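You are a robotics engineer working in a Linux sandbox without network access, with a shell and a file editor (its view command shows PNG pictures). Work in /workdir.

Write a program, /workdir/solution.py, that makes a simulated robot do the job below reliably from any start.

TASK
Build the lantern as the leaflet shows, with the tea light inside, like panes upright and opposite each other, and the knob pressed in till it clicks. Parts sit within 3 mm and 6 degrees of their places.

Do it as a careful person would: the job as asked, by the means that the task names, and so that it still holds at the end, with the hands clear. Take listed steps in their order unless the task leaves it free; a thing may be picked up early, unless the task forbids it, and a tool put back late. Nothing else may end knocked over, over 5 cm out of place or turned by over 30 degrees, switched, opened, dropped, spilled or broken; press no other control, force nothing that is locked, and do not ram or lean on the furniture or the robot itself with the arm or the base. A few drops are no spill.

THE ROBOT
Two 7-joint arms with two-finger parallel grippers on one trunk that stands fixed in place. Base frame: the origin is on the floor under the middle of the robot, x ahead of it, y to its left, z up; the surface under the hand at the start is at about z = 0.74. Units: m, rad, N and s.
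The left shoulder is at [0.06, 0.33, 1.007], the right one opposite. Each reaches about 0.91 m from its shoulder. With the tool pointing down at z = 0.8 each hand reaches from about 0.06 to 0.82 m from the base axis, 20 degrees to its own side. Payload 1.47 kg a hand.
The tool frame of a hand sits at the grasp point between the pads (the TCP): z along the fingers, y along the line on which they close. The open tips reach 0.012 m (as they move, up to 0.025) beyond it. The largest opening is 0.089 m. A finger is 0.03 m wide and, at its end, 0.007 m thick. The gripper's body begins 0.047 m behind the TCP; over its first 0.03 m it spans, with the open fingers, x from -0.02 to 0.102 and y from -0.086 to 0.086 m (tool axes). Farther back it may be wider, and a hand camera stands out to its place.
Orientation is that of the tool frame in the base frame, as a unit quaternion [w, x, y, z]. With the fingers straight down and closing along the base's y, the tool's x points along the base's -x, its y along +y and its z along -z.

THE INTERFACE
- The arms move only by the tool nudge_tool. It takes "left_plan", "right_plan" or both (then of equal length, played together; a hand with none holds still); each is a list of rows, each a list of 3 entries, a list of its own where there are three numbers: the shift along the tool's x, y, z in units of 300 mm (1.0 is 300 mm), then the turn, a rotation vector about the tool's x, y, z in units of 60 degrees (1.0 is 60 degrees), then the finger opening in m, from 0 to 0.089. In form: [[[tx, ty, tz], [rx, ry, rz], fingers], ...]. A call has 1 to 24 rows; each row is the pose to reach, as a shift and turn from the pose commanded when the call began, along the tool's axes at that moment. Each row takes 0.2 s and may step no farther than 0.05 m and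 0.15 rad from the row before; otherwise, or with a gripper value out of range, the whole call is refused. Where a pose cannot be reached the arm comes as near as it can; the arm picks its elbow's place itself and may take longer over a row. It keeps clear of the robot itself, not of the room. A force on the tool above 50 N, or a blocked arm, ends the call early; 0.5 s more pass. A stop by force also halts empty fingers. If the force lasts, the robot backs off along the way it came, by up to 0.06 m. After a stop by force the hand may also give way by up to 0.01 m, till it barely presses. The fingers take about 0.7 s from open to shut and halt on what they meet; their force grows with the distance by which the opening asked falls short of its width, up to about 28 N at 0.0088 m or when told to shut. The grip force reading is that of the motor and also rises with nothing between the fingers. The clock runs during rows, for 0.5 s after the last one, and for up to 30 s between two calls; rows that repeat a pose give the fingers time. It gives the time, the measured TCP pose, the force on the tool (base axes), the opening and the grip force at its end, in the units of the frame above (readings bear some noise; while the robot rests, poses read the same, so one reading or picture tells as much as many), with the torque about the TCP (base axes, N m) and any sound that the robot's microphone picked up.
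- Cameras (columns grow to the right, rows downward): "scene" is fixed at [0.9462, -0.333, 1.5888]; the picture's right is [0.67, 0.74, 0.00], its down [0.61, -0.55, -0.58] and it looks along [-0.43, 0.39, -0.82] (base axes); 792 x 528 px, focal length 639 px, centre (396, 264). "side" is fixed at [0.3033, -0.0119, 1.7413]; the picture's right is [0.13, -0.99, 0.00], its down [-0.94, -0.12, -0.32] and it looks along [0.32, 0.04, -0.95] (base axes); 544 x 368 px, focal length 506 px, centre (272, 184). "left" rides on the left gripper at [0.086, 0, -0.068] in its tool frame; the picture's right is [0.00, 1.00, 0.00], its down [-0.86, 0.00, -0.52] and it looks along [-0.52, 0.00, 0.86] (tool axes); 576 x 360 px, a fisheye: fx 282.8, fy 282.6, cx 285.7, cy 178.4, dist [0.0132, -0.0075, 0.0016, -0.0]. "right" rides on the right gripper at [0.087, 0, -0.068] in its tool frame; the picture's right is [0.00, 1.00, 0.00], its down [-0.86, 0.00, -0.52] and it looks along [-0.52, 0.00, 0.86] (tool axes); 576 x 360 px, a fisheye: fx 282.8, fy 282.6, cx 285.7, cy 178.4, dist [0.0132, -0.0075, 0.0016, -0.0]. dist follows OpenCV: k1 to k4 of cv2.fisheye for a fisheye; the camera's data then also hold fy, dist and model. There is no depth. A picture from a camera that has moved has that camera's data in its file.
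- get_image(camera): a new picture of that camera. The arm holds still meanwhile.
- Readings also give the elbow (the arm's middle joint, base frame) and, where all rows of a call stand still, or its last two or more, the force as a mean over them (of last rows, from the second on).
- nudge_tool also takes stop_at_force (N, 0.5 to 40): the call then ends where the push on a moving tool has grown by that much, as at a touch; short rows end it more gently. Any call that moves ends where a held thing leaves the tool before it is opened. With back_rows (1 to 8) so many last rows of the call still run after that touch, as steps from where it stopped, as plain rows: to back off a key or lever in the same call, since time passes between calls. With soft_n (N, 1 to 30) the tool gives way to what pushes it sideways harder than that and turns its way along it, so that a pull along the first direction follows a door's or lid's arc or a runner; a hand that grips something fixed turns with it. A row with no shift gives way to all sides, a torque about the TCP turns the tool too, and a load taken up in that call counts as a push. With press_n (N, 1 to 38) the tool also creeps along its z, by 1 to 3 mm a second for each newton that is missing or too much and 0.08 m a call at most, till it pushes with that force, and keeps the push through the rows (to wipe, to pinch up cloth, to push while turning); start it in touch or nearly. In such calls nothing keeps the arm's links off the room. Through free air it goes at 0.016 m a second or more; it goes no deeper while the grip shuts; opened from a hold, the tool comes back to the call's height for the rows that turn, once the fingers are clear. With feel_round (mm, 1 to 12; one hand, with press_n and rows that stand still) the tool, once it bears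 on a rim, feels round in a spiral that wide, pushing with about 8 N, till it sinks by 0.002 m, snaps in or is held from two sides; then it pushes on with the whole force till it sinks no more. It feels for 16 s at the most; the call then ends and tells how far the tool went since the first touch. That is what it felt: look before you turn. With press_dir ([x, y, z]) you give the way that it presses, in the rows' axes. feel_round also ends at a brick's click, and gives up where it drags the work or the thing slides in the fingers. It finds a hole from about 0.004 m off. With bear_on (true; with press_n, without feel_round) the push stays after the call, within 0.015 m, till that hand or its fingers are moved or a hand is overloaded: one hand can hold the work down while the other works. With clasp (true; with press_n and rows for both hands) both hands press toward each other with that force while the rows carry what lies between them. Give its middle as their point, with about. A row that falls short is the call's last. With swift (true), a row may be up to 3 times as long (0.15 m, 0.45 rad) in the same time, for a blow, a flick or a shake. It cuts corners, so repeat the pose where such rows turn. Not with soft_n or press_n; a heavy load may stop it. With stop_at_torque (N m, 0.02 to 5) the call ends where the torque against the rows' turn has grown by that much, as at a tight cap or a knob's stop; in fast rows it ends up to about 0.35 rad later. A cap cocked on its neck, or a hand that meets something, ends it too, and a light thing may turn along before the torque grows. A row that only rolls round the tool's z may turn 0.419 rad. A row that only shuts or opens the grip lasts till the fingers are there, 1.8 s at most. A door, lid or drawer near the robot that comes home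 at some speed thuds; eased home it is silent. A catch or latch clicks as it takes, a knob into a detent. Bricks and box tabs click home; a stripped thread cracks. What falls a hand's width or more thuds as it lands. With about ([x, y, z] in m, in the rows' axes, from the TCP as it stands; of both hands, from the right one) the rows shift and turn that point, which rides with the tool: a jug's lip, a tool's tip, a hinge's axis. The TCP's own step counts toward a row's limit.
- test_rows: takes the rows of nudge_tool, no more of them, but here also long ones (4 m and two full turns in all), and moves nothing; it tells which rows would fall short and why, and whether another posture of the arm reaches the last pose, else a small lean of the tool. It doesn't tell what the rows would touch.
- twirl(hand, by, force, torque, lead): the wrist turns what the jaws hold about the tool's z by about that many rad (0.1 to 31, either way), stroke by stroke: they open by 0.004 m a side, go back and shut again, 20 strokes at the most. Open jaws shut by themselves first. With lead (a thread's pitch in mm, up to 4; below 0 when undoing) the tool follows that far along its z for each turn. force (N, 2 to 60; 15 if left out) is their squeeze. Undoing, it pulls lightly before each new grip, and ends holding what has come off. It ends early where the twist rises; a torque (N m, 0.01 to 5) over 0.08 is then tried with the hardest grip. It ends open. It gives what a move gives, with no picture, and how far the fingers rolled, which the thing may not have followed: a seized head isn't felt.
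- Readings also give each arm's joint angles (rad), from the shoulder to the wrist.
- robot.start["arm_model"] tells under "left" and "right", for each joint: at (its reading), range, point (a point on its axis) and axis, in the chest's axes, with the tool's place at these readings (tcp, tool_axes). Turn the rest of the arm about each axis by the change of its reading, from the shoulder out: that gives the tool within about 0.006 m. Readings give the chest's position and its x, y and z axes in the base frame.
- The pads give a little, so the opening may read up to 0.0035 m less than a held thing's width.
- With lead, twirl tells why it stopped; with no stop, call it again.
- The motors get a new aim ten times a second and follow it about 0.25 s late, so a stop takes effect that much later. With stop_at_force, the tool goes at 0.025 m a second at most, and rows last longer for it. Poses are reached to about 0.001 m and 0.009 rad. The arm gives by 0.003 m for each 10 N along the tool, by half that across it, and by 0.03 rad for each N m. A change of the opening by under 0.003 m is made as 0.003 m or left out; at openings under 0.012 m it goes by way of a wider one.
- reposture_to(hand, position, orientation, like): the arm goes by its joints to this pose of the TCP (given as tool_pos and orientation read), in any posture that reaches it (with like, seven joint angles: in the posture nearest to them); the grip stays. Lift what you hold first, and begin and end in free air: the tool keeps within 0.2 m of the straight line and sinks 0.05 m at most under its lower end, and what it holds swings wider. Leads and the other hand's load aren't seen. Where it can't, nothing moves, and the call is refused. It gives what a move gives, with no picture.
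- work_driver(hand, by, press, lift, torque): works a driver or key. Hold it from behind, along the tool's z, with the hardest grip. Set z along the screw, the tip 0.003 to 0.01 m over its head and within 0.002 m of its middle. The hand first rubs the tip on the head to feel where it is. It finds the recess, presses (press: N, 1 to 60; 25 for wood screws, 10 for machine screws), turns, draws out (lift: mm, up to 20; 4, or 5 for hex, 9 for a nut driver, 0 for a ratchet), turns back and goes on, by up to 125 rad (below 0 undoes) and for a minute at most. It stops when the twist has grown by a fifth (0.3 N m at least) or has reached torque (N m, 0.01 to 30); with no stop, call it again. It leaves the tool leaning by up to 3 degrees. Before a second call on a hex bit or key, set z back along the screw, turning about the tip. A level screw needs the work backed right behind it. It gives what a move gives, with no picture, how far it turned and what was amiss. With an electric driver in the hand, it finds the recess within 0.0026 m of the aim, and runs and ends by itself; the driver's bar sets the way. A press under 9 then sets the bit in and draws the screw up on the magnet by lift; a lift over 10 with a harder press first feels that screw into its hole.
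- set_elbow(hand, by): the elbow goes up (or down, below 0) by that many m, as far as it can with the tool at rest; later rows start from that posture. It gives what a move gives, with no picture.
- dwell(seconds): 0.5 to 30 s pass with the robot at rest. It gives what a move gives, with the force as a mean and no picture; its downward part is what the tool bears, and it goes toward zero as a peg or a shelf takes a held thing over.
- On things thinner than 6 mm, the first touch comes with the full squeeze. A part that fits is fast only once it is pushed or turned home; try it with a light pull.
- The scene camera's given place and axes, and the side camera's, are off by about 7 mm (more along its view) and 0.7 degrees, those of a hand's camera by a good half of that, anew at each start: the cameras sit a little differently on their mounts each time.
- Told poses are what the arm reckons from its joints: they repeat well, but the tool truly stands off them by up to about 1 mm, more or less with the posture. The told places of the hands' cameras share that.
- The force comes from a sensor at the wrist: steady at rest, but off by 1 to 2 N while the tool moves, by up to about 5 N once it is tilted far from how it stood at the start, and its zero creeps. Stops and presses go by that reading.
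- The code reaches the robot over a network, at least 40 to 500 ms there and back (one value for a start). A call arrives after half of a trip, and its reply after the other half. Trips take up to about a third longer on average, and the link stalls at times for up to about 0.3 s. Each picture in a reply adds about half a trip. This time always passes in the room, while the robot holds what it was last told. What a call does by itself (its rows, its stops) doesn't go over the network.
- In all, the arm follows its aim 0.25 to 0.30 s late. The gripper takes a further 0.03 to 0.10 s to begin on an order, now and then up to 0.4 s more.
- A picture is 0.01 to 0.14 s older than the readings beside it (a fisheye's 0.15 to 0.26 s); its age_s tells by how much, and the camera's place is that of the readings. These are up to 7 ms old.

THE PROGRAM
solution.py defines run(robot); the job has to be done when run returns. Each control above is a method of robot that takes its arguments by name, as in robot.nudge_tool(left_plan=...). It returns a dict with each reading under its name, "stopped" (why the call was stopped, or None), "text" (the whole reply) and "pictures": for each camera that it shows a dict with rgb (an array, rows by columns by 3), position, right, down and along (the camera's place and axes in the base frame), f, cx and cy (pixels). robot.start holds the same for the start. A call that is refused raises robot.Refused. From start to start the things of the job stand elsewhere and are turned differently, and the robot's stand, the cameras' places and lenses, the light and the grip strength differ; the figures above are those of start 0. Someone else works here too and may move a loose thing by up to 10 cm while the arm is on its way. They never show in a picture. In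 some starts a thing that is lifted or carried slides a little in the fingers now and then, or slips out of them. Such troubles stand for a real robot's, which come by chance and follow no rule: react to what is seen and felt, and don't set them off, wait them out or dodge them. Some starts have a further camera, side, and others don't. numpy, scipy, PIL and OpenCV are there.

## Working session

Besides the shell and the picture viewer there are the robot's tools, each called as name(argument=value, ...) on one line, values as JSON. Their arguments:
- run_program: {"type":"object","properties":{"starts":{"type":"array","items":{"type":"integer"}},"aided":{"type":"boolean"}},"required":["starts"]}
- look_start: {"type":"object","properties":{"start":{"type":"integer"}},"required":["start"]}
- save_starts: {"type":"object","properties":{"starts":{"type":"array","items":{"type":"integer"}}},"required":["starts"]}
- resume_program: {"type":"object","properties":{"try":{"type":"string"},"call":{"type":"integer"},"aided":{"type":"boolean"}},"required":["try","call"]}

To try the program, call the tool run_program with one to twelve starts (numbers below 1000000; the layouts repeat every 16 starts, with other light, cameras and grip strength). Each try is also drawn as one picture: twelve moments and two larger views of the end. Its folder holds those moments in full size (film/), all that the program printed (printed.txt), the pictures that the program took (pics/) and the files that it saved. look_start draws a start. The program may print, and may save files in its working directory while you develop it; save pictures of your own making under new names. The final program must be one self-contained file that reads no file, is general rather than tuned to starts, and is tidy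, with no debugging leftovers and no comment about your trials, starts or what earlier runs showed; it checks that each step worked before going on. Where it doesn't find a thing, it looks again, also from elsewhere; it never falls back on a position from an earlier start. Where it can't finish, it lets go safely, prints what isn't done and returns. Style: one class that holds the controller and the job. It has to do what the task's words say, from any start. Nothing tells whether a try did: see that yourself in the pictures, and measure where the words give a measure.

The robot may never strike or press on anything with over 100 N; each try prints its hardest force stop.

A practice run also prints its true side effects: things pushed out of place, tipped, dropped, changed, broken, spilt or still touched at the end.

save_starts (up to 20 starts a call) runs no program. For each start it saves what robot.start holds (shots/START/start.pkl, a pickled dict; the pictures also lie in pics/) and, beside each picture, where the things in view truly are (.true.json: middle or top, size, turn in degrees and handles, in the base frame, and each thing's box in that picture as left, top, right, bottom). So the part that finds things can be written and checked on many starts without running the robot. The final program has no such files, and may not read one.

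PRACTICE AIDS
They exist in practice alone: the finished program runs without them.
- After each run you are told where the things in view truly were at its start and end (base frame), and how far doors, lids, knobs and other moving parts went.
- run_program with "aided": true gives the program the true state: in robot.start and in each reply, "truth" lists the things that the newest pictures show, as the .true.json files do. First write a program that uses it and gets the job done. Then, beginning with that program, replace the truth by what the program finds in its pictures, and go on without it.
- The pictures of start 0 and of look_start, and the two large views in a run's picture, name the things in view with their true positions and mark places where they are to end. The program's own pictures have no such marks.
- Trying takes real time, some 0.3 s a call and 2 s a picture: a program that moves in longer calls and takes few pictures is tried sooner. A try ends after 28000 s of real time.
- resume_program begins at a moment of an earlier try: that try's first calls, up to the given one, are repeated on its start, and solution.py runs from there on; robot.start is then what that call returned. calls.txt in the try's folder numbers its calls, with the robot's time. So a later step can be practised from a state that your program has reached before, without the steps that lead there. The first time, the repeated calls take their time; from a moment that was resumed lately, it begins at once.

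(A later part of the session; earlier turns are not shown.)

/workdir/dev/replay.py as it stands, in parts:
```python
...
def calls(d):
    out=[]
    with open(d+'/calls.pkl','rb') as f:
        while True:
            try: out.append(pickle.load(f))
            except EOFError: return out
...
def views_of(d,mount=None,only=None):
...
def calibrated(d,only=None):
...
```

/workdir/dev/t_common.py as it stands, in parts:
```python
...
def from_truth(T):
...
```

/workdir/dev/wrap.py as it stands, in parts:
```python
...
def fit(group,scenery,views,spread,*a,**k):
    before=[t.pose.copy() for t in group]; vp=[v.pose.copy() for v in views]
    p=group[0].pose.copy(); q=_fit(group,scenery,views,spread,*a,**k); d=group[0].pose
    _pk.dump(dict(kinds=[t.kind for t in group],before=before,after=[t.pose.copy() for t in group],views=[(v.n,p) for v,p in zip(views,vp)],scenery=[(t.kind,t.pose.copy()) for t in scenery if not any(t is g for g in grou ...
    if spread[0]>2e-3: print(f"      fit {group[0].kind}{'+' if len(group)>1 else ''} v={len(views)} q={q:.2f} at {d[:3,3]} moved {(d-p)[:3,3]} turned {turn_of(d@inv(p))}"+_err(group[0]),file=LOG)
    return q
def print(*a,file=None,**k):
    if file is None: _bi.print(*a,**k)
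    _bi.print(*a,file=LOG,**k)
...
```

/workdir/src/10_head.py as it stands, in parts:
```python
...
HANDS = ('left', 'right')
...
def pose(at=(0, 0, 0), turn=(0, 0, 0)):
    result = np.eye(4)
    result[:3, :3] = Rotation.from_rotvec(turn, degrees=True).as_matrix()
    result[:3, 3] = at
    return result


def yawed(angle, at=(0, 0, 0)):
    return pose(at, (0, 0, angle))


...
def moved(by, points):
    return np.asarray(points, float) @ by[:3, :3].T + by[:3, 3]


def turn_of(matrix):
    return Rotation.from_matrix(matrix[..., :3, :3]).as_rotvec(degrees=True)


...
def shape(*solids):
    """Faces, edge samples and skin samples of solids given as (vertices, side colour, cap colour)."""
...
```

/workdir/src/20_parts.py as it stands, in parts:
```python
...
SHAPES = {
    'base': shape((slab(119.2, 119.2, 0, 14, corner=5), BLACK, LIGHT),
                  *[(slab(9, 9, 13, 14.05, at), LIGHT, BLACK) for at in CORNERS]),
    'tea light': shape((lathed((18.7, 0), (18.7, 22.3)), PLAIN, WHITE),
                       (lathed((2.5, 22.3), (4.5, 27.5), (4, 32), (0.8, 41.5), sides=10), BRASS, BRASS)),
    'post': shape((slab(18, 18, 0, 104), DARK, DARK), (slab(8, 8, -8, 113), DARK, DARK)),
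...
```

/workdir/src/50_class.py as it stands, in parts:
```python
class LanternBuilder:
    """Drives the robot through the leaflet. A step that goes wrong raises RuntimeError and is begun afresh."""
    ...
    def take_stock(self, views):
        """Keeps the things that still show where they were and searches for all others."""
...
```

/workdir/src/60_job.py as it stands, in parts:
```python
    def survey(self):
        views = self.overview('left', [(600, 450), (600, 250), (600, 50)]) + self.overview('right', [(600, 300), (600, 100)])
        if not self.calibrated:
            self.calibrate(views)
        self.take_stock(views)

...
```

run_program(starts=[36,37,38,39,40,41,43,44,45,46,47,48], aided=true)

```text
start 36: the program ran to its end; ended at 107 s after 50 calls; force stops 0; side effects: none; picture: runs/013_start36/film.png
truly, at the start (base frame, m): lantern base middle [0.477, 0.169, 0.747], turned 49.0 degrees; grooved post middle [0.636, 0.551, 0.808], turned 83.0 degrees; grooved post middle [0.63, 0.5, 0.808], turned 173.0 degrees; grooved post middle [0.624, 0.448, 0.808], turned 83.0 degrees; grooved post middle [0.618, 0.396, 0.808], turned 173.0 degrees; battery tea light middle [0.709, 0.179, 0.76], turned -53.0 degrees; red star pane middle [0.64, 0.015, 0.797], turned -21.0 degrees; green tree pane middle [0.604, -0.079, 0.797], turned -21.0 degrees; red star pane middle [0.622, -0.032, 0.797], turned -21.0 degrees; green tree pane middle [0.586, -0.125, 0.797], turned -21.0 degrees; top frame middle [0.492, 0.455, 0.757], turned -94.0 degrees; lantern roof middle [0.466, -0.077, 0.76], turned 63.0 degrees; brass knob middle [0.747, 0.256, 0.747], turned 119.0 degrees; pane block middle [0.613, -0.054, 0.751], turned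 -111.0 degrees; frame rest middle [0.492, 0.455, 0.747], turned -94.0 degrees
truly, at the end (base frame, m): lantern base middle [0.477, 0.169, 0.747], turned 49.0 degrees; grooved post middle [0.636, 0.551, 0.808], turned 83.0 degrees; grooved post middle [0.63, 0.5, 0.808], turned 173.0 degrees; grooved post middle [0.624, 0.448, 0.808], turned 83.0 degrees; grooved post middle [0.618, 0.396, 0.808], turned 173.0 degrees; battery tea light middle [0.709, 0.179, 0.76], turned -53.0 degrees; red star pane middle [0.64, 0.015, 0.797], turned -21.0 degrees; green tree pane middle [0.604, -0.079, 0.797], turned -21.0 degrees; red star pane middle [0.622, -0.032, 0.797], turned -21.0 degrees; green tree pane middle [0.586, -0.125, 0.797], turned -21.0 degrees; top frame middle [0.492, 0.455, 0.757], turned -94.0 degrees; lantern roof middle [0.466, -0.077, 0.76], turned 63.0 degrees; brass knob middle [0.747, 0.256, 0.747], turned 119.0 degrees; pane block middle [0.613, -0.054, 0.751], turned -111.0 degrees; frame rest middle [0.492, 0.455, 0.747], turned -94.0 degrees; post block middle [0.624, 0.448, 0.748], turned -97.0 degrees
real 96 cpu 8

start 37: the program ran to its end; ended at 116 s after 51 calls; force stops 0; side effects: none; picture: runs/013_start37/film.png
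truly, at the start (base frame, m): lantern base middle [0.52, 0.033, 0.747], turned -7.0 degrees; grooved post middle [0.759, 0.376, 0.808], turned 81.0 degrees; grooved post middle [0.75, 0.325, 0.808], turned 171.0 degrees; grooved post middle [0.742, 0.274, 0.808], turned 81.0 degrees; grooved post middle [0.734, 0.223, 0.808], turned 171.0 degrees; battery tea light middle [0.475, 0.181, 0.76], turned -84.0 degrees; red star pane middle [0.605, -0.161, 0.797], turned -6.0 degrees; green tree pane middle [0.595, -0.26, 0.797], turned -6.0 degrees; red star pane middle [0.6, -0.211, 0.797], turned -6.0 degrees; green tree pane middle [0.59, -0.31, 0.797], turned -6.0 degrees; top frame middle [0.593, 0.239, 0.757], turned -89.0 degrees; lantern roof middle [0.681, -0.023, 0.76], turned -178.0 degrees; brass knob middle [0.658, 0.064, 0.747], turned -128.0 degrees; pane block middle [0.598, -0.234, 0.751], turned -96.0 degrees; frame rest middle [0.593, 0.239, 0.747], turned -89.0 degrees; post block middle [0.742, 0.274, 0.748], turned -99.0 degrees
truly, at the end (base frame, m): lantern base middle [0.52, 0.033, 0.747], turned -7.0 degrees; grooved post middle [0.759, 0.376, 0.808], turned 81.0 degrees; grooved post middle [0.75, 0.325, 0.808], turned 171.0 degrees; grooved post middle [0.742, 0.274, 0.808], turned 81.0 degrees; grooved post middle [0.734, 0.223, 0.808], turned 171.0 degrees; battery tea light middle [0.475, 0.181, 0.76], turned -84.0 degrees; red star pane middle [0.605, -0.161, 0.797], turned -6.0 degrees; green tree pane middle [0.595, -0.26, 0.797], turned -6.0 degrees; red star pane middle [0.6, -0.211, 0.797], turned -6.0 degrees; green tree pane middle [0.59, -0.31, 0.797], turned -6.0 degrees; top frame middle [0.593, 0.239, 0.757], turned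 -89.0 degrees; lantern roof middle [0.681, -0.023, 0.76], turned -178.0 degrees; brass knob middle [0.658, 0.064, 0.747], turned -128.0 degrees; pane block middle [0.598, -0.234, 0.751], turned -96.0 degrees; frame rest middle [0.593, 0.239, 0.747], turned -89.0 degrees; leaflet middle [0.925, 0.071, 0.873], turned -92.0 degrees
real 99 cpu 7

start 38: the program ran to its end; ended at 135 s after 50 calls; force stops 0; side effects: none; picture: runs/013_start38/film.png
truly, at the start (base frame, m): lantern base middle [0.517, 0.006, 0.747], turned 50.0 degrees; grooved post middle [0.657, 0.167, 0.808], turned 99.0 degrees; grooved post middle [0.666, 0.115, 0.808], turned -171.0 degrees; grooved post middle [0.674, 0.064, 0.808], turned 99.0 degrees; grooved post middle [0.682, 0.012, 0.808], turned -171.0 degrees; battery tea light middle [0.649, 0.265, 0.76], turned -172.0 degrees; red star pane middle [0.664, -0.216, 0.797], turned 4.0 degrees; green tree pane middle [0.67, -0.316, 0.797], turned 4.0 degrees; red star pane middle [0.667, -0.266, 0.797], turned 4.0 degrees; green tree pane middle [0.673, -0.366, 0.797], turned 4.0 degrees; top frame middle [0.52, 0.184, 0.757], turned -77.0 degrees; lantern roof middle [0.484, -0.154, 0.76], turned -107.0 degrees; brass knob middle [0.714, 0.036, 0.747], turned 31.0 degrees; frame rest middle [0.52, 0.184, 0.747], turned -77.0 degrees; post block middle [0.674, 0.064, 0.748], turned -81.0 degrees
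truly, at the end (base frame, m): lantern base middle [0.517, 0.006, 0.747], turned 50.0 degrees; grooved post middle [0.657, 0.167, 0.808], turned 99.0 degrees; grooved post middle [0.666, 0.115, 0.808], turned -171.0 degrees; grooved post middle [0.674, 0.064, 0.808], turned 99.0 degrees; grooved post middle [0.682, 0.012, 0.808], turned -171.0 degrees; battery tea light middle [0.649, 0.265, 0.76], turned -172.0 degrees; red star pane middle [0.664, -0.216, 0.797], turned 4.0 degrees; green tree pane middle [0.67, -0.316, 0.797], turned 4.0 degrees; red star pane middle [0.667, -0.266, 0.797], turned 4.0 degrees; green tree pane middle [0.673, -0.366, 0.797], turned 4.0 degrees; top frame middle [0.52, 0.184, 0.757], turned -77.0 degrees; lantern roof middle [0.484, -0.154, 0.76], turned -107.0 degrees; brass knob middle [0.714, 0.036, 0.747], turned 31.0 degrees; post block middle [0.674, 0.064, 0.748], turned -81.0 degrees; pane block middle [0.668, -0.29, 0.751], turned -86.0 degrees; frame rest middle [0.52, 0.184, 0.747], turned -77.0 degrees
real 112 cpu 8

start 39: the program ran to its end; ended at 133 s after 53 calls; force stops 0; side effects: none; picture: runs/013_start39/film.png
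truly, at the start (base frame, m): lantern base middle [0.554, -0.028, 0.747], turned 117.0 degrees; grooved post middle [0.703, 0.276, 0.808], turned 96.0 degrees; grooved post middle [0.709, 0.225, 0.808], turned -174.0 degrees; grooved post middle [0.715, 0.173, 0.808], turned 96.0 degrees; grooved post middle [0.72, 0.121, 0.808], turned -174.0 degrees; battery tea light middle [0.412, -0.043, 0.76], turned 23.0 degrees; red star pane middle [0.662, -0.262, 0.797], turned -4.0 degrees; green tree pane middle [0.655, -0.362, 0.797], turned -4.0 degrees; red star pane middle [0.658, -0.312, 0.797], turned -4.0 degrees; green tree pane middle [0.651, -0.412, 0.797], turned -4.0 degrees; top frame middle [0.536, 0.203, 0.757], turned -102.0 degrees; lantern roof middle [0.527, -0.224, 0.76], turned 85.0 degrees; brass knob middle [0.575, 0.338, 0.747], turned 169.0 degrees; frame rest middle [0.536, 0.203, 0.747], turned -102.0 degrees; post block middle [0.715, 0.173, 0.748], turned -84.0 degrees; pane block middle [0.657, -0.336, 0.751], turned -94.0 degrees
truly, at the end (base frame, m): lantern base middle [0.554, -0.028, 0.747], turned 117.0 degrees; grooved post middle [0.703, 0.276, 0.808], turned 96.0 degrees; grooved post middle [0.709, 0.225, 0.808], turned -174.0 degrees; grooved post middle [0.715, 0.173, 0.808], turned 96.0 degrees; grooved post middle [0.72, 0.121, 0.808], turned -174.0 degrees; battery tea light middle [0.412, -0.043, 0.76], turned 23.0 degrees; red star pane middle [0.662, -0.262, 0.797], turned -4.0 degrees; green tree pane middle [0.655, -0.362, 0.797], turned -4.0 degrees; red star pane middle [0.658, -0.312, 0.797], turned -4.0 degrees; green tree pane middle [0.651, -0.412, 0.797], turned -4.0 degrees; top frame middle [0.536,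 0.203, 0.757], turned -102.0 degrees; lantern roof middle [0.527, -0.224, 0.76], turned 85.0 degrees; brass knob middle [0.575, 0.338, 0.747], turned 169.0 degrees; pane block middle [0.657, -0.336, 0.751], turned -94.0 degrees; frame rest middle [0.536, 0.203, 0.747], turned -102.0 degrees; post block middle [0.715, 0.173, 0.748], turned -84.0 degrees
real 112 cpu 7

start 40: the program ran to its end; ended at 133 s after 52 calls; force stops 0; side effects: none; picture: runs/013_start40/film.png
truly, at the start (base frame, m): lantern base middle [0.562, 0.026, 0.747], turned 98.0 degrees; grooved post middle [0.625, 0.353, 0.808], turned 121.0 degrees; grooved post middle [0.652, 0.308, 0.808], turned -149.0 degrees; grooved post middle [0.678, 0.263, 0.808], turned 121.0 degrees; grooved post middle [0.705, 0.218, 0.808], turned -149.0 degrees; battery tea light middle [0.46, -0.102, 0.76], turned 7.0 degrees; red star pane middle [0.654, -0.166, 0.797], turned -8.0 degrees; green tree pane middle [0.641, -0.265, 0.797], turned -8.0 degrees; red star pane middle [0.647, -0.216, 0.797], turned -8.0 degrees; green tree pane middle [0.634, -0.315, 0.797], turned -8.0 degrees; top frame middle [0.495, 0.298, 0.757], turned -84.0 degrees; lantern roof middle [0.484, -0.259, 0.76], turned 139.0 degrees; brass knob middle [0.695, 0.115, 0.747], turned -172.0 degrees; frame rest middle [0.495, 0.298, 0.747], turned -84.0 degrees; pane block middle [0.644, -0.239, 0.751], turned -98.0 degrees; post block middle [0.678, 0.263, 0.748], turned -59.0 degrees
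truly, at the end (base frame, m): lantern base middle [0.562, 0.026, 0.747], turned 98.0 degrees; grooved post middle [0.625, 0.353, 0.808], turned 121.0 degrees; grooved post middle [0.652, 0.308, 0.808], turned -149.0 degrees; grooved post middle [0.678, 0.263, 0.808], turned 121.0 degrees; grooved post middle [0.705, 0.218, 0.808], turned -149.0 degrees; battery tea light middle [0.46, -0.102, 0.76], turned 7.0 degrees; red star pane middle [0.654, -0.166, 0.797], turned -8.0 degrees; green tree pane middle [0.641, -0.265, 0.797], turned -8.0 degrees; red star pane middle [0.647, -0.216, 0.797], turned -8.0 degrees; green tree pane middle [0.634, -0.315, 0.797], turned -8.0 degrees; top frame middle [0.495, 0.298, 0.757], turned -84.0 degrees; lantern roof middle [0.484, -0.259, 0.76], turned 139.0 degrees; brass knob middle [0.695, 0.115, 0.747], turned -172.0 degrees; pane block middle [0.644, -0.239, 0.751], turned -98.0 degrees; leaflet middle [0.898, 0.068, 0.873], turned -94.0 degrees; post block middle [0.678, 0.263, 0.748], turned -59.0 degrees
real 110 cpu 8

start 41: the program ran to its end; ended at 107 s after 49 calls; force stops 0; side effects: none; picture: runs/013_start41/film.png
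truly, at the start (base frame, m): lantern base middle [0.551, -0.07, 0.747], turned -178.0 degrees; grooved post middle [0.71, 0.322, 0.808], turned 82.0 degrees; grooved post middle [0.703, 0.27, 0.808], turned 172.0 degrees; grooved post middle [0.696, 0.219, 0.808], turned 82.0 degrees; grooved post middle [0.689, 0.167, 0.808], turned 172.0 degrees; battery tea light middle [0.801, 0.175, 0.76], turned -74.0 degrees; red star pane middle [0.686, -0.211, 0.797], turned 15.0 degrees; green tree pane middle [0.713, -0.308, 0.797], turned 15.0 degrees; red star pane middle [0.7, -0.259, 0.797], turned 15.0 degrees; green tree pane middle [0.726, -0.356, 0.797], turned 15.0 degrees; top frame middle [0.558, 0.181, 0.757], turned -97.0 degrees; lantern roof middle [0.509, -0.221, 0.76], turned -6.0 degrees; brass knob middle [0.764, 0.032, 0.747], turned -180.0 degrees; pane block middle [0.706, -0.282, 0.751], turned -75.0 degrees
truly, at the end (base frame, m): lantern base middle [0.551, -0.07, 0.747], turned -178.0 degrees; grooved post middle [0.71, 0.322, 0.808], turned 82.0 degrees; grooved post middle [0.703, 0.27, 0.808], turned 172.0 degrees; grooved post middle [0.696, 0.219, 0.808], turned 82.0 degrees; grooved post middle [0.689, 0.167, 0.808], turned 172.0 degrees; battery tea light middle [0.801, 0.175, 0.76], turned -74.0 degrees; red star pane middle [0.686, -0.211, 0.797], turned 15.0 degrees; green tree pane middle [0.713, -0.308, 0.797], turned 15.0 degrees; red star pane middle [0.7, -0.259, 0.797], turned 15.0 degrees; green tree pane middle [0.726, -0.356, 0.797], turned 15.0 degrees; top frame middle [0.558, 0.181, 0.757], turned -97.0 degrees; lantern roof middle [0.509, -0.221, 0.76], turned -6.0 degrees; brass knob middle [0.764, 0.032, 0.747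], turned -180.0 degrees; pane block middle [0.706, -0.282, 0.751], turned -75.0 degrees; frame rest middle [0.558, 0.181, 0.747], turned -97.0 degrees
real 96 cpu 7

start 43: the program ran to its end; ended at 106 s after 49 calls; force stops 0; side effects: none; picture: runs/013_start43/film.png
truly, at the start (base frame, m): lantern base middle [0.498, 0.058, 0.747], turned 139.0 degrees; grooved post middle [0.622, 0.408, 0.808], turned 113.0 degrees; grooved post middle [0.643, 0.36, 0.808], turned -157.0 degrees; grooved post middle [0.663, 0.312, 0.808], turned 113.0 degrees; grooved post middle [0.683, 0.264, 0.808], turned -157.0 degrees; battery tea light middle [0.519, -0.075, 0.76], turned 166.0 degrees; red star pane middle [0.641, -0.109, 0.797], turned 21.0 degrees; green tree pane middle [0.676, -0.203, 0.797], turned 21.0 degrees; red star pane middle [0.659, -0.156, 0.797], turned 21.0 degrees; green tree pane middle [0.694, -0.25, 0.797], turned 21.0 degrees; top frame middle [0.491, 0.263, 0.757], turned -96.0 degrees; lantern roof middle [0.504, -0.163, 0.76], turned 76.0 degrees; brass knob middle [0.681, 0.003, 0.747], turned 102.0 degrees; frame rest middle [0.491, 0.263, 0.747], turned -96.0 degrees; post block middle [0.663, 0.312, 0.748], turned -67.0 degrees; pane block middle [0.667, -0.178, 0.751], turned -69.0 degrees
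truly, at the end (base frame, m): lantern base middle [0.498, 0.058, 0.747], turned 139.0 degrees; grooved post middle [0.622, 0.408, 0.808], turned 113.0 degrees; grooved post middle [0.643, 0.36, 0.808], turned -157.0 degrees; grooved post middle [0.663, 0.312, 0.808], turned 113.0 degrees; grooved post middle [0.683, 0.264, 0.808], turned -157.0 degrees; battery tea light middle [0.519, -0.075, 0.76], turned 166.0 degrees; red star pane middle [0.641, -0.109, 0.797], turned 21.0 degrees; green tree pane middle [0.676, -0.203, 0.797], turned 21.0 degrees; red star pane middle [0.659, -0.156, 0.797], turned 21.0 degrees; green tree pane middle [0.694, -0.25, 0.797], turned 21.0 degrees; top frame middle [0.491, 0.263, 0.757], turned -96.0 degrees; lantern roof middle [0.504, -0.163, 0.76], turned 76.0 degrees; brass knob middle [0.681, 0.003, 0.747], turned 102.0 degrees; frame rest middle [0.491, 0.263, 0.747], turned -96.0 degrees; pane block middle [0.667, -0.178, 0.751], turned -69.0 degrees; post block middle [0.663, 0.312, 0.748], turned -67.0 degrees
real 98 cpu 8

start 44: the program ran to its end; ended at 120 s after 50 calls; force stops 0; side effects: none; picture: runs/013_start44/film.png
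truly, at the start (base frame, m): lantern base middle [0.461, -0.065, 0.747], turned -97.0 degrees; grooved post middle [0.669, 0.334, 0.808], turned 86.0 degrees; grooved post middle [0.665, 0.282, 0.808], turned 176.0 degrees; grooved post middle [0.662, 0.23, 0.808], turned 86.0 degrees; grooved post middle [0.658, 0.178, 0.808], turned 176.0 degrees; battery tea light middle [0.67, -0.015, 0.76], turned -7.0 degrees; red star pane middle [0.6, -0.089, 0.797], turned 0.0 degrees; green tree pane middle [0.6, -0.189, 0.797], turned 0.0 degrees; red star pane middle [0.6, -0.139, 0.797], turned 0.0 degrees; green tree pane middle [0.6, -0.239, 0.797], turned 0.0 degrees; top frame middle [0.453, 0.259, 0.757], turned -111.0 degrees; lantern roof middle [0.433, -0.261, 0.76], turned 157.0 degrees; brass knob middle [0.545, 0.084, 0.747], turned -8.0 degrees; pane block middle [0.6, -0.162, 0.751], turned -90.0 degrees
truly, at the end (base frame, m): lantern base middle [0.461, -0.065, 0.747], turned -97.0 degrees; grooved post middle [0.669, 0.334, 0.808], turned 86.0 degrees; grooved post middle [0.665, 0.282, 0.808], turned 176.0 degrees; grooved post middle [0.662, 0.23, 0.808], turned 86.0 degrees; grooved post middle [0.658, 0.178, 0.808], turned 176.0 degrees; battery tea light middle [0.67, -0.015, 0.76], turned -7.0 degrees; red star pane middle [0.6, -0.089, 0.797], turned 0.0 degrees; green tree pane middle [0.6, -0.189, 0.797], turned 0.0 degrees; red star pane middle [0.6, -0.139, 0.797], turned 0.0 degrees; green tree pane middle [0.6, -0.239, 0.797], turned 0.0 degrees; top frame middle [0.453, 0.259, 0.757], turned -111.0 degrees; lantern roof middle [0.433, -0.261, 0.76], turned 157.0 degrees; brass knob middle [0.545, 0.084, 0.747], turned -8.0 degrees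; pane block middle [0.6, -0.162, 0.751], turned -90.0 degrees; leaflet middle [0.878, -0.07, 0.873], turned -85.0 degrees
real 102 cpu 8

start 45: the program ran to its end; ended at 127 s after 50 calls; force stops 0; side effects: none; picture: runs/013_start45/film.png
truly, at the start (base frame, m): lantern base middle [0.522, 0.043, 0.747], turned -131.0 degrees; grooved post middle [0.673, 0.32, 0.808], turned 89.0 degrees; grooved post middle [0.672, 0.268, 0.808], turned 179.0 degrees; grooved post middle [0.671, 0.216, 0.808], turned 89.0 degrees; grooved post middle [0.67, 0.164, 0.808], turned 179.0 degrees; battery tea light middle [0.408, -0.125, 0.76], turned -2.0 degrees; red star pane middle [0.637, -0.263, 0.797], turned 11.0 degrees; green tree pane middle [0.655, -0.361, 0.797], turned 11.0 degrees; red star pane middle [0.646, -0.312, 0.797], turned 11.0 degrees; green tree pane middle [0.665, -0.41, 0.797], turned 11.0 degrees; top frame middle [0.464, 0.25, 0.757], turned -112.0 degrees; lantern roof middle [0.552, -0.107, 0.76], turned 152.0 degrees; brass knob middle [0.577, 0.354, 0.747], turned -168.0 degrees; pane block middle [0.65, -0.335, 0.751], turned -79.0 degrees
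truly, at the end (base frame, m): lantern base middle [0.522, 0.043, 0.747], turned -131.0 degrees; grooved post middle [0.673, 0.32, 0.808], turned 89.0 degrees; grooved post middle [0.672, 0.268, 0.808], turned 179.0 degrees; grooved post middle [0.671, 0.216, 0.808], turned 89.0 degrees; grooved post middle [0.67, 0.164, 0.808], turned 179.0 degrees; battery tea light middle [0.408, -0.125, 0.76], turned -2.0 degrees; red star pane middle [0.637, -0.263, 0.797], turned 11.0 degrees; green tree pane middle [0.655, -0.361, 0.797], turned 11.0 degrees; red star pane middle [0.646, -0.312, 0.797], turned 11.0 degrees; green tree pane middle [0.665, -0.41, 0.797], turned 11.0 degrees; top frame middle [0.464, 0.25, 0.757], turned -112.0 degrees; lantern roof middle [0.552, -0.107, 0.76], turned 152.0 degrees; brass knob middle [0.577, 0.354, 0.747], turned -168.0 degrees; leaflet middle [0.857, -0.06, 0.873], turned -95.0 degrees; post block middle [0.671, 0.216, 0.748], turned -91.0 degrees; frame rest middle [0.464, 0.25, 0.747], turned -112.0 degrees
real 107 cpu 8

start 46: the program ran to its end; ended at 130 s after 51 calls; force stops 0; side effects: none; picture: runs/013_start46/film.png
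truly, at the start (base frame, m): lantern base middle [0.678, 0.006, 0.747], turned -32.0 degrees; grooved post middle [0.633, 0.339, 0.808], turned 88.0 degrees; grooved post middle [0.631, 0.287, 0.808], turned 178.0 degrees; grooved post middle [0.628, 0.235, 0.808], turned 88.0 degrees; grooved post middle [0.626, 0.183, 0.808], turned 178.0 degrees; battery tea light middle [0.534, 0.109, 0.76], turned -34.0 degrees; red star pane middle [0.702, -0.223, 0.797], turned 2.0 degrees; green tree pane middle [0.706, -0.323, 0.797], turned 2.0 degrees; red star pane middle [0.704, -0.273, 0.797], turned 2.0 degrees; green tree pane middle [0.708, -0.373, 0.797], turned 2.0 degrees; top frame middle [0.482, 0.258, 0.757], turned -54.0 degrees; lantern roof middle [0.548, -0.236, 0.76], turned -56.0 degrees; brass knob middle [0.721, 0.278, 0.747], turned 81.0 degrees
truly, at the end (base frame, m): lantern base middle [0.678, 0.006, 0.747], turned -32.0 degrees; grooved post middle [0.633, 0.339, 0.808], turned 88.0 degrees; grooved post middle [0.631, 0.287, 0.808], turned 178.0 degrees; grooved post middle [0.628, 0.235, 0.808], turned 88.0 degrees; grooved post middle [0.626, 0.183, 0.808], turned 178.0 degrees; battery tea light middle [0.534, 0.109, 0.76], turned -34.0 degrees; red star pane middle [0.702, -0.223, 0.797], turned 2.0 degrees; green tree pane middle [0.706, -0.323, 0.797], turned 2.0 degrees; red star pane middle [0.704, -0.273, 0.797], turned 2.0 degrees; green tree pane middle [0.708, -0.373, 0.797], turned 2.0 degrees; top frame middle [0.482, 0.258, 0.757], turned -54.0 degrees; lantern roof middle [0.548, -0.236, 0.76], turned -56.0 degrees; brass knob middle [0.721, 0.278, 0.747], turned 81.0 degrees; post block middle [0.628, 0.235, 0.748],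 turned -92.0 degrees; leaflet middle [0.905, -0.06, 0.873], turned -93.0 degrees; pane block middle [0.705, -0.296, 0.751], turned -88.0 degrees
real 106 cpu 8

start 47: the program ran to its end; ended at 119 s after 50 calls; force stops 0; side effects: none; picture: runs/013_start47/film.png
truly, at the start (base frame, m): lantern base middle [0.549, 0.171, 0.747], turned 88.0 degrees; grooved post middle [0.749, 0.432, 0.808], turned 86.0 degrees; grooved post middle [0.745, 0.38, 0.808], turned 176.0 degrees; grooved post middle [0.742, 0.328, 0.808], turned 86.0 degrees; grooved post middle [0.738, 0.276, 0.808], turned 176.0 degrees; battery tea light middle [0.526, -0.091, 0.76], turned 161.0 degrees; red star pane middle [0.706, 0.054, 0.797], turned -4.0 degrees; green tree pane middle [0.699, -0.046, 0.797], turned -4.0 degrees; red star pane middle [0.702, 0.004, 0.797], turned -4.0 degrees; green tree pane middle [0.695, -0.096, 0.797], turned -4.0 degrees; top frame middle [0.534, 0.356, 0.757], turned -93.0 degrees; lantern roof middle [0.66, -0.215, 0.76], turned 20.0 degrees; brass knob middle [0.639, 0.346, 0.747], turned 124.0 degrees; pane block middle [0.701, -0.02, 0.751], turned -94.0 degrees; frame rest middle [0.534, 0.356, 0.747], turned -93.0 degrees
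truly, at the end (base frame, m): lantern base middle [0.549, 0.171, 0.747], turned 88.0 degrees; grooved post middle [0.749, 0.432, 0.808], turned 86.0 degrees; grooved post middle [0.745, 0.38, 0.808], turned 176.0 degrees; grooved post middle [0.742, 0.328, 0.808], turned 86.0 degrees; grooved post middle [0.738, 0.276, 0.808], turned 176.0 degrees; battery tea light middle [0.526, -0.091, 0.76], turned 161.0 degrees; red star pane middle [0.706, 0.054, 0.797], turned -4.0 degrees; green tree pane middle [0.699, -0.046, 0.797], turned -4.0 degrees; red star pane middle [0.702, 0.004, 0.797], turned -4.0 degrees; green tree pane middle [0.695, -0.096, 0.797], turned -4.0 degrees; top frame middle [0.534, 0.356, 0.757], turned -93.0 degrees; lantern roof middle [0.66, -0.215, 0.76], turned 20.0 degrees; brass knob middle [0.639, 0.346, 0.747], turned 124.0 degrees; frame rest middle [0.534, 0.356, 0.747], turned -93.0 degrees; pane block middle [0.701, -0.02, 0.751], turned -94.0 degrees; post block middle [0.742, 0.328, 0.748], turned -94.0 degrees
real 103 cpu 7

start 48: the program ran to its end; ended at 110 s after 52 calls; force stops 0; side effects: none; picture: runs/013_start48/film.png
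truly, at the start (base frame, m): lantern base middle [0.594, 0.035, 0.747], turned 102.0 degrees; grooved post middle [0.716, 0.367, 0.808], turned 87.0 degrees; grooved post middle [0.714, 0.315, 0.808], turned 177.0 degrees; grooved post middle [0.712, 0.263, 0.808], turned 87.0 degrees; grooved post middle [0.709, 0.211, 0.808], turned 177.0 degrees; battery tea light middle [0.479, 0.021, 0.76], turned -19.0 degrees; red star pane middle [0.639, -0.096, 0.797], turned 17.0 degrees; green tree pane middle [0.669, -0.191, 0.797], turned 17.0 degrees; red star pane middle [0.654, -0.143, 0.797], turned 17.0 degrees; green tree pane middle [0.684, -0.239, 0.797], turned 17.0 degrees; top frame middle [0.503, 0.368, 0.757], turned -52.0 degrees; lantern roof middle [0.436, -0.101, 0.76], turned 102.0 degrees; brass knob middle [0.752, 0.442, 0.747], turned 65.0 degrees; pane block middle [0.661, -0.166, 0.751], turned -73.0 degrees; frame rest middle [0.503, 0.368, 0.747], turned -52.0 degrees
truly, at the end (base frame, m): lantern base middle [0.594, 0.035, 0.747], turned 102.0 degrees; grooved post middle [0.716, 0.367, 0.808], turned 87.0 degrees; grooved post middle [0.714, 0.315, 0.808], turned 177.0 degrees; grooved post middle [0.712, 0.263, 0.808], turned 87.0 degrees; grooved post middle [0.709, 0.211, 0.808], turned 177.0 degrees; battery tea light middle [0.479, 0.021, 0.76], turned -19.0 degrees; red star pane middle [0.639, -0.096, 0.797], turned 17.0 degrees; green tree pane middle [0.669, -0.191, 0.797], turned 17.0 degrees; red star pane middle [0.654, -0.143, 0.797], turned 17.0 degrees; green tree pane middle [0.684, -0.239, 0.797], turned 17.0 degrees; top frame middle [0.503, 0.368, 0.757], turned -52.0 degrees; lantern roof middle [0.436, -0.101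, 0.76], turned 102.0 degrees; brass knob middle [0.752, 0.442, 0.747], turned 65.0 degrees; pane block middle [0.661, -0.166, 0.751], turned -73.0 degrees; leaflet middle [0.89, 0.108, 0.873], turned -81.0 degrees; post block middle [0.712, 0.263, 0.748], turned -93.0 degrees
real 98 cpu 7
```

```bash
cd /workdir && cat > dev/bench.py <<'E'
from replay import *
def load(d):
    S=pickle.load(open(d+'/survey.pkl','rb')) if os.path.exists(d+'/survey.pkl') else None
    if S: b,V=views_of(d,S['mount'],S['views']); views=[V[n] for n in S['views']]
    else:
        C=calls(d); N=[n for n,c in enumerate(C) if c[0]=='get_image'][:20]; N=N[:10]+N[10:15:2]+N[15:20:2]
        b,V=calibrated(d,N); views=[V[n] for n in N]
    T=from_truth([t for v in views for t in v.truth or []])
    return b,views,T
def judge(b,T):
    out=[]
    for t in T:
        c=[x for x in b.things if x.kind==t.kind and norm(moved(x.pose,x.shape.middle)-moved(t.pose,t.shape.middle))<(12 if 'block' in t.kind else 6)]
        if not c: out.append('MISS '+t.kind)
        else: t.q=getattr(c[0],'q',0)
    for x in b.things:
        if not any(x.kind==t.kind and norm(moved(x.pose,x.shape.middle)-moved(t.pose,t.shape.middle))<(12 if 'block' in t.kind else 6) for t in T): out.append('FALSE %s %s'%(x.kind,x.pose[:3,3].round()))
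    return out
if __name__=='__main__':
    _m=LanternBuilder.measure
    def measure(self,thing,*a,**k):
        thing.q=_m(self,thing,*a,**k); return thing.q
    LanternBuilder.measure=measure
    for d in sys.argv[1:] or sorted(glob.glob('runs/013_*'))+['runs/012_start3','runs/012_start10','runs/011_start3']:
        b,views,T=load(d); t0=time.time(); b.take_stock(views)
        qs={}
        for x in b.things: qs.setdefault(x.kind,[]).append(round(float(getattr(x,'q',0)),2))
        print(d[5:],round(time.time()-t0),judge(b,T),' '.join(f"{k[:6]}{min(v)}" for k,v in qs.items() if k!='frame rest'),flush=True)
E
python dev/bench.py
```

```text
013_start36 13 ['MISS post', 'MISS post', 'MISS post', 'MISS red pane', 'MISS green pane', 'MISS red pane', 'MISS green pane', 'MISS frame rest', 'MISS pane block', 'FALSE post [643. 545. 756.]', 'FALSE frame rest [497. 459. 738.]'] frame0.53 base0.62 post0.44 roof0.54 tea li0.5 knob0.43 post b0.47
013_start37 13 ['MISS red pane', 'MISS green pane', 'MISS red pane', 'MISS green pane', 'MISS pane block'] frame0.79 base0.86 post0.48 roof0.78 tea li0.88 knob0.68 post b0.72
013_start38 14 ['MISS red pane', 'MISS green pane', 'MISS green pane', 'MISS pane block'] frame0.89 base0.9 post0.52 red pa0.42 roof0.77 tea li0.77 knob0.53 post b0.72
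013_start39 13 ['MISS red pane', 'MISS green pane', 'MISS red pane', 'MISS pane block'] frame0.86 base0.79 post0.5 green 0.53 roof0.74 tea li0.83 knob0.57 post b0.73
013_start40 14 ['MISS red pane', 'MISS green pane', 'MISS red pane', 'MISS green pane', 'MISS post block', 'MISS pane block', 'FALSE green pane [ 628. -323.  744.]', 'FALSE post block [684. 252. 741.]'] frame0.84 base0.78 post0.44 green 0.46 roof0.54 tea li0.6 knob0.55 post b0.66
013_start41 14 ['MISS green pane', 'MISS green pane', 'MISS post block', 'MISS pane block'] frame0.88 base0.87 post0.68 red pa0.43 roof0.74 tea li0.97 knob0.7
013_start43 14 ['MISS post', 'MISS post', 'MISS post', 'MISS red pane', 'MISS green pane', 'MISS post block', 'MISS pane block'] frame0.55 base0.68 post0.44 red pa0.44 green 0.64 roof0.56 tea li0.6 knob0.44
013_start44 14 ['MISS green pane', 'MISS green pane', 'MISS pane block'] frame0.86 base0.94 post0.67 red pa0.55 roof0.72 tea li0.9 knob0.64 post b0.9
013_start45 13 ['MISS red pane', 'MISS green pane', 'FALSE red pane [ 650. -287.  745.]'] frame0.64 base0.83 post0.45 red pa0.49 green 0.74 roof0.74 tea li0.77 knob0.58 post b0.67 pane b0.6
013_start46 14 ['MISS post block', 'MISS pane block'] frame0.71 base0.89 post0.49 red pa0.49 green 0.49 roof0.75 tea li0.77 knob0.68
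013_start47 14 ['MISS post block', 'MISS pane block'] frame0.88 base0.94 post0.5 red pa0.42 green 0.46 roof0.79 tea li0.9 knob0.71
013_start48 14 ['MISS green pane', 'MISS pane block'] frame0.84 base0.85 post0.48 red pa0.46 green 0.48 roof0.77 tea li0.85 knob0.81 post b0.84
012_start3 13 ['MISS tea light', 'MISS red pane', 'MISS green pane', 'MISS red pane', 'MISS green pane', 'MISS pane block'] frame0.97 base0.79 post0.64 roof0.68 knob0.69 post b0.8
012_start10 15 ['MISS green pane', 'MISS green pane', 'MISS post block', 'MISS pane block'] frame0.83 base0.93 post0.55 red pa0.46 roof0.74 tea li0.75 knob0.74
011_start3 13 ['MISS green pane', 'MISS red pane', 'MISS green pane', 'MISS pane block'] frame0.95 base0.75 post0.66 red pa0.43 roof0.6 tea li0.78 knob0.66 post b0.85
```

```bash
cd /workdir && grep -h "fit\|CAL" runs/013_start*/log.txt | cut -c1-200; python - <<'E'
import sys; sys.path.insert(0,'dev')
from replay import *
for d in sorted(glob.glob('runs/013_*')):
    S=pickle.load(open(d+'/survey.pkl','rb')); print(d,[(h,m[:3,3],turn_of(m)) for h,m in S['mount'].items()],S['views'])
E
```

```text
      fit base v=5 q=0.99 at [476.89 168.46 739.45] moved [-1.3  -1.02 -0.56] turned [-0.07  0.02 -1.  ] ERR [-0.11 -0.53 -0.52] yaw -1.1 tilt 0.1/0
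      fit base v=5 q=0.99 at [476.05 169.68 739.7 ] moved [-0.85  1.22  0.24] turned [ 0.13  0.04 -0.9 ] ERR [-0.95  0.68 -0.28] yaw -2.0 tilt 0.1/0
      fit base v=5 q=0.99 at [520.1   33.32 739.87] moved [-4.72  2.03 -0.14] turned [-0.02 -0.12 -1.33] ERR [ 0.09  0.33 -0.1 ] yaw -0.6 tilt 0.1/0
      fit base v=5 q=0.99 at [519.93  33.06 739.39] moved [-0.17 -0.26 -0.48] turned [ 0.02  0.01 -0.29] ERR [-0.08  0.06 -0.59] yaw -0.9 tilt 0.1/0
      fit base v=5 q=1.00 at [517.16   6.24 740.32] moved [-0.1  -0.14  0.31] turned [-0.01 -0.11  1.14] ERR [0.14 0.24 0.34] yaw 0.3 tilt 0.1/0
      fit base v=5 q=0.99 at [517.1    5.08 740.66] moved [-0.06 -1.16  0.34] turned [ 0.03  0.1  -0.76] ERR [ 0.1  -0.92  0.68] yaw -0.4 tilt 0.0/0
      fit base v=5 q=0.99 at [553.12 -26.81 739.07] moved [-2.41  0.02 -0.94] turned [ 0.05 -0.04 -0.04] ERR [-0.89  1.19 -0.91] yaw 1.0 tilt 0.1/0
      fit base v=5 q=0.99 at [554.55 -27.67 739.49] moved [ 1.43 -0.87  0.42] turned [ 0.02 -0.04 -0.93] ERR [ 0.54  0.32 -0.48] yaw 0.1 tilt 0.1/0
      fit base v=5 q=0.99 at [560.45  26.36 739.45] moved [ 0.01 -3.17 -0.56] turned [ 0.1   0.1  -0.34] ERR [-1.54  0.35 -0.52] yaw -1.2 tilt 0.1/0
      fit base v=5 q=0.99 at [561.09  27.   739.25] moved [ 0.64  0.64 -0.2 ] turned [ 0.   -0.01  1.39] ERR [-0.9   0.99 -0.72] yaw 0.2 tilt 0.1/0
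      fit base v=5 q=0.99 at [549.77 -69.94 739.66] moved [-2.91 -3.66 -0.35] turned [-0.01  0.04  0.56] ERR [-1.23  0.06 -0.31] yaw 0.2 tilt 0.0/0
      fit base v=5 q=0.99 at [551.57 -69.75 739.98] moved [1.8  0.19 0.32] turned [ 0.04 -0.18 -0.22] ERR [0.55 0.24 0.01] yaw 0.0 tilt 0.1/0
      fit base v=5 q=0.98 at [497.85  58.26 739.96] moved [-1.32 -0.82 -0.05] turned [ 0.16  0.07 -0.41] ERR [-0.14  0.24 -0.01] yaw -0.4 tilt 0.2/0
      fit base v=5 q=0.99 at [496.81  59.4  739.26] moved [-1.04  1.14 -0.7 ] turned [-0.02  0.08 -1.07] ERR [-1.17  1.38 -0.72] yaw -1.4 tilt 0.2/0
      fit base v=5 q=0.98 at [461.02 -64.38 740.02] moved [-2.05 -0.1   0.01] turned [-0.03  0.01 -0.21] ERR [0.02 0.63 0.05] yaw 0.5 tilt 0.0/0
      fit base v=5 q=0.97 at [462.02 -65.27 740.13] moved [ 1.01 -0.9   0.11] turned [-0.03 -0.07 -0.18] ERR [ 1.02 -0.27  0.16] yaw 0.3 tilt 0.1/0
      fit base v=5 q=0.99 at [522.88  42.09 739.66] moved [-0.26 -5.46 -0.35] turned [-0.07 -0.09 -1.36] ERR [ 0.87 -0.9  -0.32] yaw -0.2 tilt 0.1/0
      fit base v=5 q=0.99 at [521.58  42.98 739.68] moved [-1.31  0.89  0.02] turned [-0.01  0.09  1.17] ERR [-0.42 -0.01 -0.29] yaw 1.0 tilt 0.1/0
      fit base v=5 q=0.99 at [678.03   5.64 739.3 ] moved [ 0.21 -2.06 -0.71] turned [0.09 0.03 0.58] ERR [ 0.03 -0.37 -0.68] yaw 0.5 tilt 0.1/0
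      fit base v=5 q=0.99 at [679.18   6.48 738.76] moved [ 1.15  0.83 -0.54] turned [ 0.11 -0.06 -0.52] ERR [ 1.17  0.45 -1.22] yaw -0.0 tilt 0.2/0
      fit base v=5 q=0.99 at [549.54 170.63 739.21] moved [-1.8   1.56 -0.8 ] turned [ 0.03 -0.08  0.78] ERR [ 0.53 -0.37 -0.76] yaw -0.2 tilt 0.1/0
      fit base v=5 q=0.98 at [550.08 169.75 739.21] moved [ 0.53 -0.88 -0.01] turned [-0.   -0.03 -0.46] ERR [ 1.06 -1.26 -0.77] yaw -0.7 tilt 0.1/0
      fit base v=5 q=0.99 at [593.79  35.37 739.62] moved [-2.79  0.38 -0.39] turned [ 0.1  -0.01 -0.42] ERR [-0.21  0.36 -0.35] yaw -0.7 tilt 0.1/0
      fit base v=5 q=0.99 at [593.86  36.03 739.4 ] moved [ 0.08  0.66 -0.23] turned [-0.03 -0.03  0.55] ERR [-0.14  1.02 -0.58] yaw -0.1 tilt 0.1/0
runs/013_start36 [('left', array([5.34, 0.09, 6.02]), array([-0.14, -0.7 ,  0.69])), ('right', array([ 2.32,  0.79, -6.  ]), array([ 0.36, -0.37,  0.37]))] [6, 8, 10, 12, 14, 16, 19, 21, 23, 25, 27, 31, 38, 42, 46, 50]
runs/013_start37 [('left', array([ 2.65,  9.64, -4.78]), array([ 0.46, -0.34,  0.68])), ('right', array([ 2.34, -0.5 , -4.98]), array([-0.06, -0.16, -0.01]))] [6, 8, 10, 12, 14, 16, 19, 21, 23, 25, 29, 34, 38, 41, 47, 51]
runs/013_start38 [('left', array([-0.83,  5.51,  0.9 ]), array([ 0.63, -0.01,  0.09])), ('right', array([ 2.68,  0.85, -0.27]), array([ 0.29,  0.11, -0.2 ]))] [6, 8, 10, 12, 14, 16, 19, 21, 23, 25, 29, 33, 37, 40, 46, 50]
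runs/013_start39 [('left', array([-0.95, -1.24, -2.24]), array([-0.09, -0.12,  0.15])), ('right', array([-1.67,  3.39, -1.23]), array([ 0.07,  0.61, -0.65]))] [6, 8, 10, 12, 14, 16, 19, 21, 23, 25, 29, 34, 38, 43, 49, 53]
runs/013_start40 [('left', array([ 0.93, -0.12,  2.66]), array([ 0.01,  0.24, -0.5 ])), ('right', array([ 1.49,  3.43, -4.4 ]), array([-0.09, -0.44,  0.37]))] [6, 8, 10, 12, 14, 16, 19, 21, 23, 25, 29, 33, 38, 42, 48, 52]
runs/013_start41 [('left', array([ 1.64,  2.47, -1.56]), array([ 0.04, -0.08, -0.26])), ('right', array([ 0.31,  2.84, -4.74]), array([-0.28, -0.04,  0.5 ]))] [6, 8, 10, 12, 14, 16, 19, 21, 23, 25, 27, 31, 36, 39, 45, 49]
runs/013_start43 [('left', array([ 1.29, -0.07, -1.06]), array([ 0.06, -0.28,  1.15])), ('right', array([-3.27, -0.46,  0.82]), array([-0.26, -0.16, -0.07]))] [6, 8, 10, 12, 14, 16, 19, 21, 23, 25, 29, 34, 38, 41, 45, 49]
runs/013_start44 [('left', array([-1.15,  0.73,  1.11]), array([0.03, 0.18, 0.64])), ('right', array([-0.68, -3.92,  3.99]), array([ 0.08, -0.02, -0.27]))] [6, 8, 10, 12, 14, 16, 19, 21, 23, 25, 27, 31, 36, 40, 46, 50]
runs/013_start45 [('left', array([ -3.55,  -2.31, -10.8 ]), array([-0.02,  0.65, -0.46])), ('right', array([0.03, 4.75, 5.8 ]), array([-0.08,  0.19,  0.61]))] [6, 8, 10, 12, 14, 16, 19, 21, 23, 25, 27, 31, 38, 42, 46, 50]
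runs/013_start46 [('left', array([1.11, 0.75, 0.51]), array([0.37, 0.06, 0.1 ])), ('right', array([-1.52, -1.36, -8.46]), array([ 0.38,  0.4 , -0.3 ]))] [6, 8, 10, 12, 14, 16, 19, 21, 23, 25, 27, 31, 38, 42, 46, 51]
runs/013_start47 [('left', array([ 3.59, -0.16, -7.32]), array([ 0.26, -0.58,  0.34])), ('right', array([-1.62, -1.83, -5.76]), array([-0.35,  0.2 , -0.05]))] [6, 8, 10, 12, 14, 16, 19, 21, 23, 25, 27, 31, 38, 42, 46, 50]
runs/013_start48 [('left', array([-0.02,  2.51, -3.07]), array([-0.07,  0.13, -0.14])), ('right', array([ 2.42,  3.71, -0.32]), array([ 0.1 , -0.58,  0.27]))] [6, 8, 10, 12, 14, 16, 19, 21, 23, 25, 27, 31, 38, 42, 48, 52]
```

```bash
cd /workdir && cat > dev/t8.py <<'E'
from replay import *
for d in sorted(glob.glob('runs/013_*')):
    b,V=views_of(d); N=sorted(V); T=from_truth([t for v in V.values() for t in v.truth or []])
    tb=[t for t in T if t.kind=='base'][0]; out=[]
    for h in HANDS[::-1]:
        over=[V[n] for n in N[:10] if V[n].hand==h]; close=[V[n] for n in N[10:] if V[n].hand==h]
        base=Record(kind='base',shape=SHAPES['base'],pose=pose((2,-2,0))@tb.pose@yawed(1)); m=np.eye(4)
        fit([base],[],close,(8,8,0.3,0.1,0.1,4),(14,9,5,3,2,2),mount=m); e0=(base.pose-tb.pose)[:3,3],turn_of(base.pose@inv(tb.pose))[2]; m0=m.copy()
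        for v in over: v.pose=v.told@m
        q=fit([base],[],close+over,(8,8,0.3,0.1,0.1,4),(8,5,3,2,2),mount=m); e1=(base.pose-tb.pose)[:3,3],turn_of(base.pose@inv(tb.pose))[2]
        print(d[5:],h,e0[0],round(e0[1],1),'->',e1[0],round(e1[1],1),round(q,2),m0[:3,3],turn_of(m0),m[:3,3],turn_of(m))
E
python dev/t8.py
```

```text
013_start36 right [-0.11 -0.54 -0.54] -1.1 -> [-0.06 -0.53 -0.8 ] -0.5 0.97 [ 2.26  0.77 -5.98] [ 0.35 -0.36  0.36] [ 0.7  -1.41 -5.41] [-0.02 -0.01 -0.08]
013_start36 left [-0.93  0.69 -0.03] -1.9 -> [-0.92  0.61  0.18] -0.4 0.97 [5.13 0.35 5.81] [-0.12 -0.66  0.64] [ 1.07 -0.64  6.43] [-0.31  0.28 -0.48]
013_start37 right [ 0.11  0.32 -0.13] -0.6 -> [ 0.12  0.31 -0.37] -0.3 0.93 [ 2.32 -0.52 -4.96] [-0.06 -0.15 -0.01] [ 1.97 -1.91 -4.8 ] [-0.29 -0.05 -0.34]
013_start37 left [-0.07  0.06 -0.48] -0.9 -> [-0.04 -0.01 -0.72] -0.4 0.92 [ 2.6   9.82 -4.84] [ 0.48 -0.33  0.67] [ 0.83  8.74 -4.31] [0.32 0.06 0.27]
013_start38 right [0.16 0.24 0.32] 0.4 -> [0.13 0.22 0.2 ] -0.2 0.97 [ 2.64  0.82 -0.25] [ 0.28  0.12 -0.21] [ 3.47 -1.4  -0.44] [-0.14 -0.09  0.24]
013_start38 left [ 0.1  -0.93  0.41] -0.4 -> [ 0.01 -0.92  0.86] -0.1 0.95 [-0.86  5.31  1.14] [ 0.63 -0.01  0.11] [-1.31  3.88  1.04] [ 0.29  0.13 -0.22]
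013_start39 right [-0.88  1.19 -0.93] 1.0 -> [-0.8   1.21 -1.58] 0.2 0.95 [-1.67  3.38 -1.21] [ 0.07  0.61 -0.65] [ 1.21  0.9  -1.22] [-0.33 -0.01 -0.08]
013_start39 left [0.51 0.34 0.25] -0.0 -> [0.53 0.36 0.24] 0.1 0.95 [-0.65 -0.65 -2.78] [-0.07 -0.18  0.21] [-0.31 -0.56 -2.87] [-0.06 -0.23  0.08]
013_start40 right [-1.55  0.36 -0.55] -1.2 -> [-1.41  0.48 -1.07] 0.0 0.97 [ 1.44  3.39 -4.38] [-0.09 -0.43  0.35] [-2.67  3.12 -3.65] [-0.08  0.46 -0.48]
013_start40 left [-0.92  1.01 -0.33] 0.2 -> [-0.94  1.02 -0.64] 0.1 0.94 [1.   0.13 2.39] [ 0.01  0.22 -0.49] [ 1.21 -0.73  2.45] [-0.12  0.17 -0.4 ]
013_start41 right [-1.23  0.06 -0.34] 0.3 -> [-1.17  0.18 -0.95] 0.0 0.95 [ 0.26  2.83 -4.72] [-0.28 -0.03  0.49] [ 1.12  3.15 -4.24] [-0.15 -0.22  0.66]
013_start41 left [0.56 0.26 0.24] -0.0 -> [0.57 0.33 0.16] -0.1 0.92 [ 1.74  2.59 -1.72] [ 0.03 -0.1  -0.24] [ 1.65  1.73 -2.23] [-0.15 -0.08 -0.15]
013_start43 right [-0.15  0.26 -0.04] -0.4 -> [-0.19  0.39 -0.4 ] -0.1 0.91 [-3.31 -0.49  0.85] [-0.27 -0.16 -0.08] [-5.19 -0.15  1.28] [-0.15  0.22 -0.16]
013_start43 left [-1.18  1.39 -0.71] -1.5 -> [-1.26  1.37 -1.05] -0.1 0.96 [ 1.33 -0.   -1.05] [ 0.08 -0.29  1.15] [-2.3  -2.46  0.08] [-0.33  0.52  0.11]
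013_start44 right [0.02 0.62 0.01] 0.5 -> [-0.06  0.63 -0.01] 0.5 0.94 [-0.7  -3.94  4.01] [ 0.08 -0.01 -0.27] [-0.31 -4.47  4.24] [-0.01 -0.09 -0.27]
013_start44 left [ 1.02 -0.27  0.12] 0.3 -> [ 1.04 -0.28  0.41] 0.5 0.86 [-1.13  0.68  1.13] [0.03 0.18 0.65] [-1.31 -0.03  1.13] [-0.15  0.25  0.43]
013_start45 right [ 0.88 -0.91 -0.35] -0.2 -> [ 0.92 -0.89 -0.58] 0.2 0.97 [0.02 4.73 5.82] [-0.08  0.19  0.61] [-0.84  3.32  5.65] [-0.33  0.41  0.33]
013_start45 left [-0.44 -0.01 -0.05] 0.9 -> [-0.52 -0.05  0.39] 0.4 0.98 [ -3.48  -2.1  -11.  ] [-0.01  0.63 -0.41] [ -0.28  -3.15 -10.51] [-0.24  0.02 -0.07]
013_start46 right [ 0.03 -0.36 -0.7 ] 0.5 -> [ 0.13 -0.28 -1.24] 0.3 0.97 [-1.56 -1.38 -8.44] [ 0.37  0.41 -0.31] [-1.03 -2.84 -7.51] [ 0.17  0.29 -0.12]
013_start46 left [ 1.12  0.5  -0.82] 0.1 -> [ 1.23  0.56 -1.55] 0.2 0.92 [0.79 0.94 0.16] [ 0.36  0.14 -0.03] [ 1.39 -2.11  0.34] [-0.14  0.06 -0.19]
013_start47 right [ 0.55 -0.37 -0.79] -0.2 -> [ 0.58 -0.32 -1.32] -0.2 0.92 [-1.72 -1.85 -5.74] [-0.35  0.22 -0.07] [-1.9  -3.29 -5.14] [-0.56  0.25 -0.03]
013_start47 left [ 1.11 -1.26 -0.39] -0.7 -> [ 1.13 -1.37 -0.5 ] -0.3 0.97 [ 3.34  0.32 -7.65] [ 0.3  -0.53  0.31] [ 1.72 -2.24 -6.86] [-0.15 -0.21  0.09]
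013_start48 right [-0.21  0.37 -0.38] -0.7 -> [-0.13  0.39 -0.72] 0.0 0.94 [ 2.37  3.68 -0.29] [ 0.1  -0.56  0.26] [0.26 2.97 0.32] [ 0.01 -0.09 -0.23]
013_start48 left [-0.15  1.03 -0.27] -0.1 -> [-0.11  1.02 -0.77] -0.1 0.94 [-0.2   2.81 -3.29] [-0.05  0.17 -0.19] [ 1.2  -0.06 -3.11] [-0.53 -0.08 -0.22]
```

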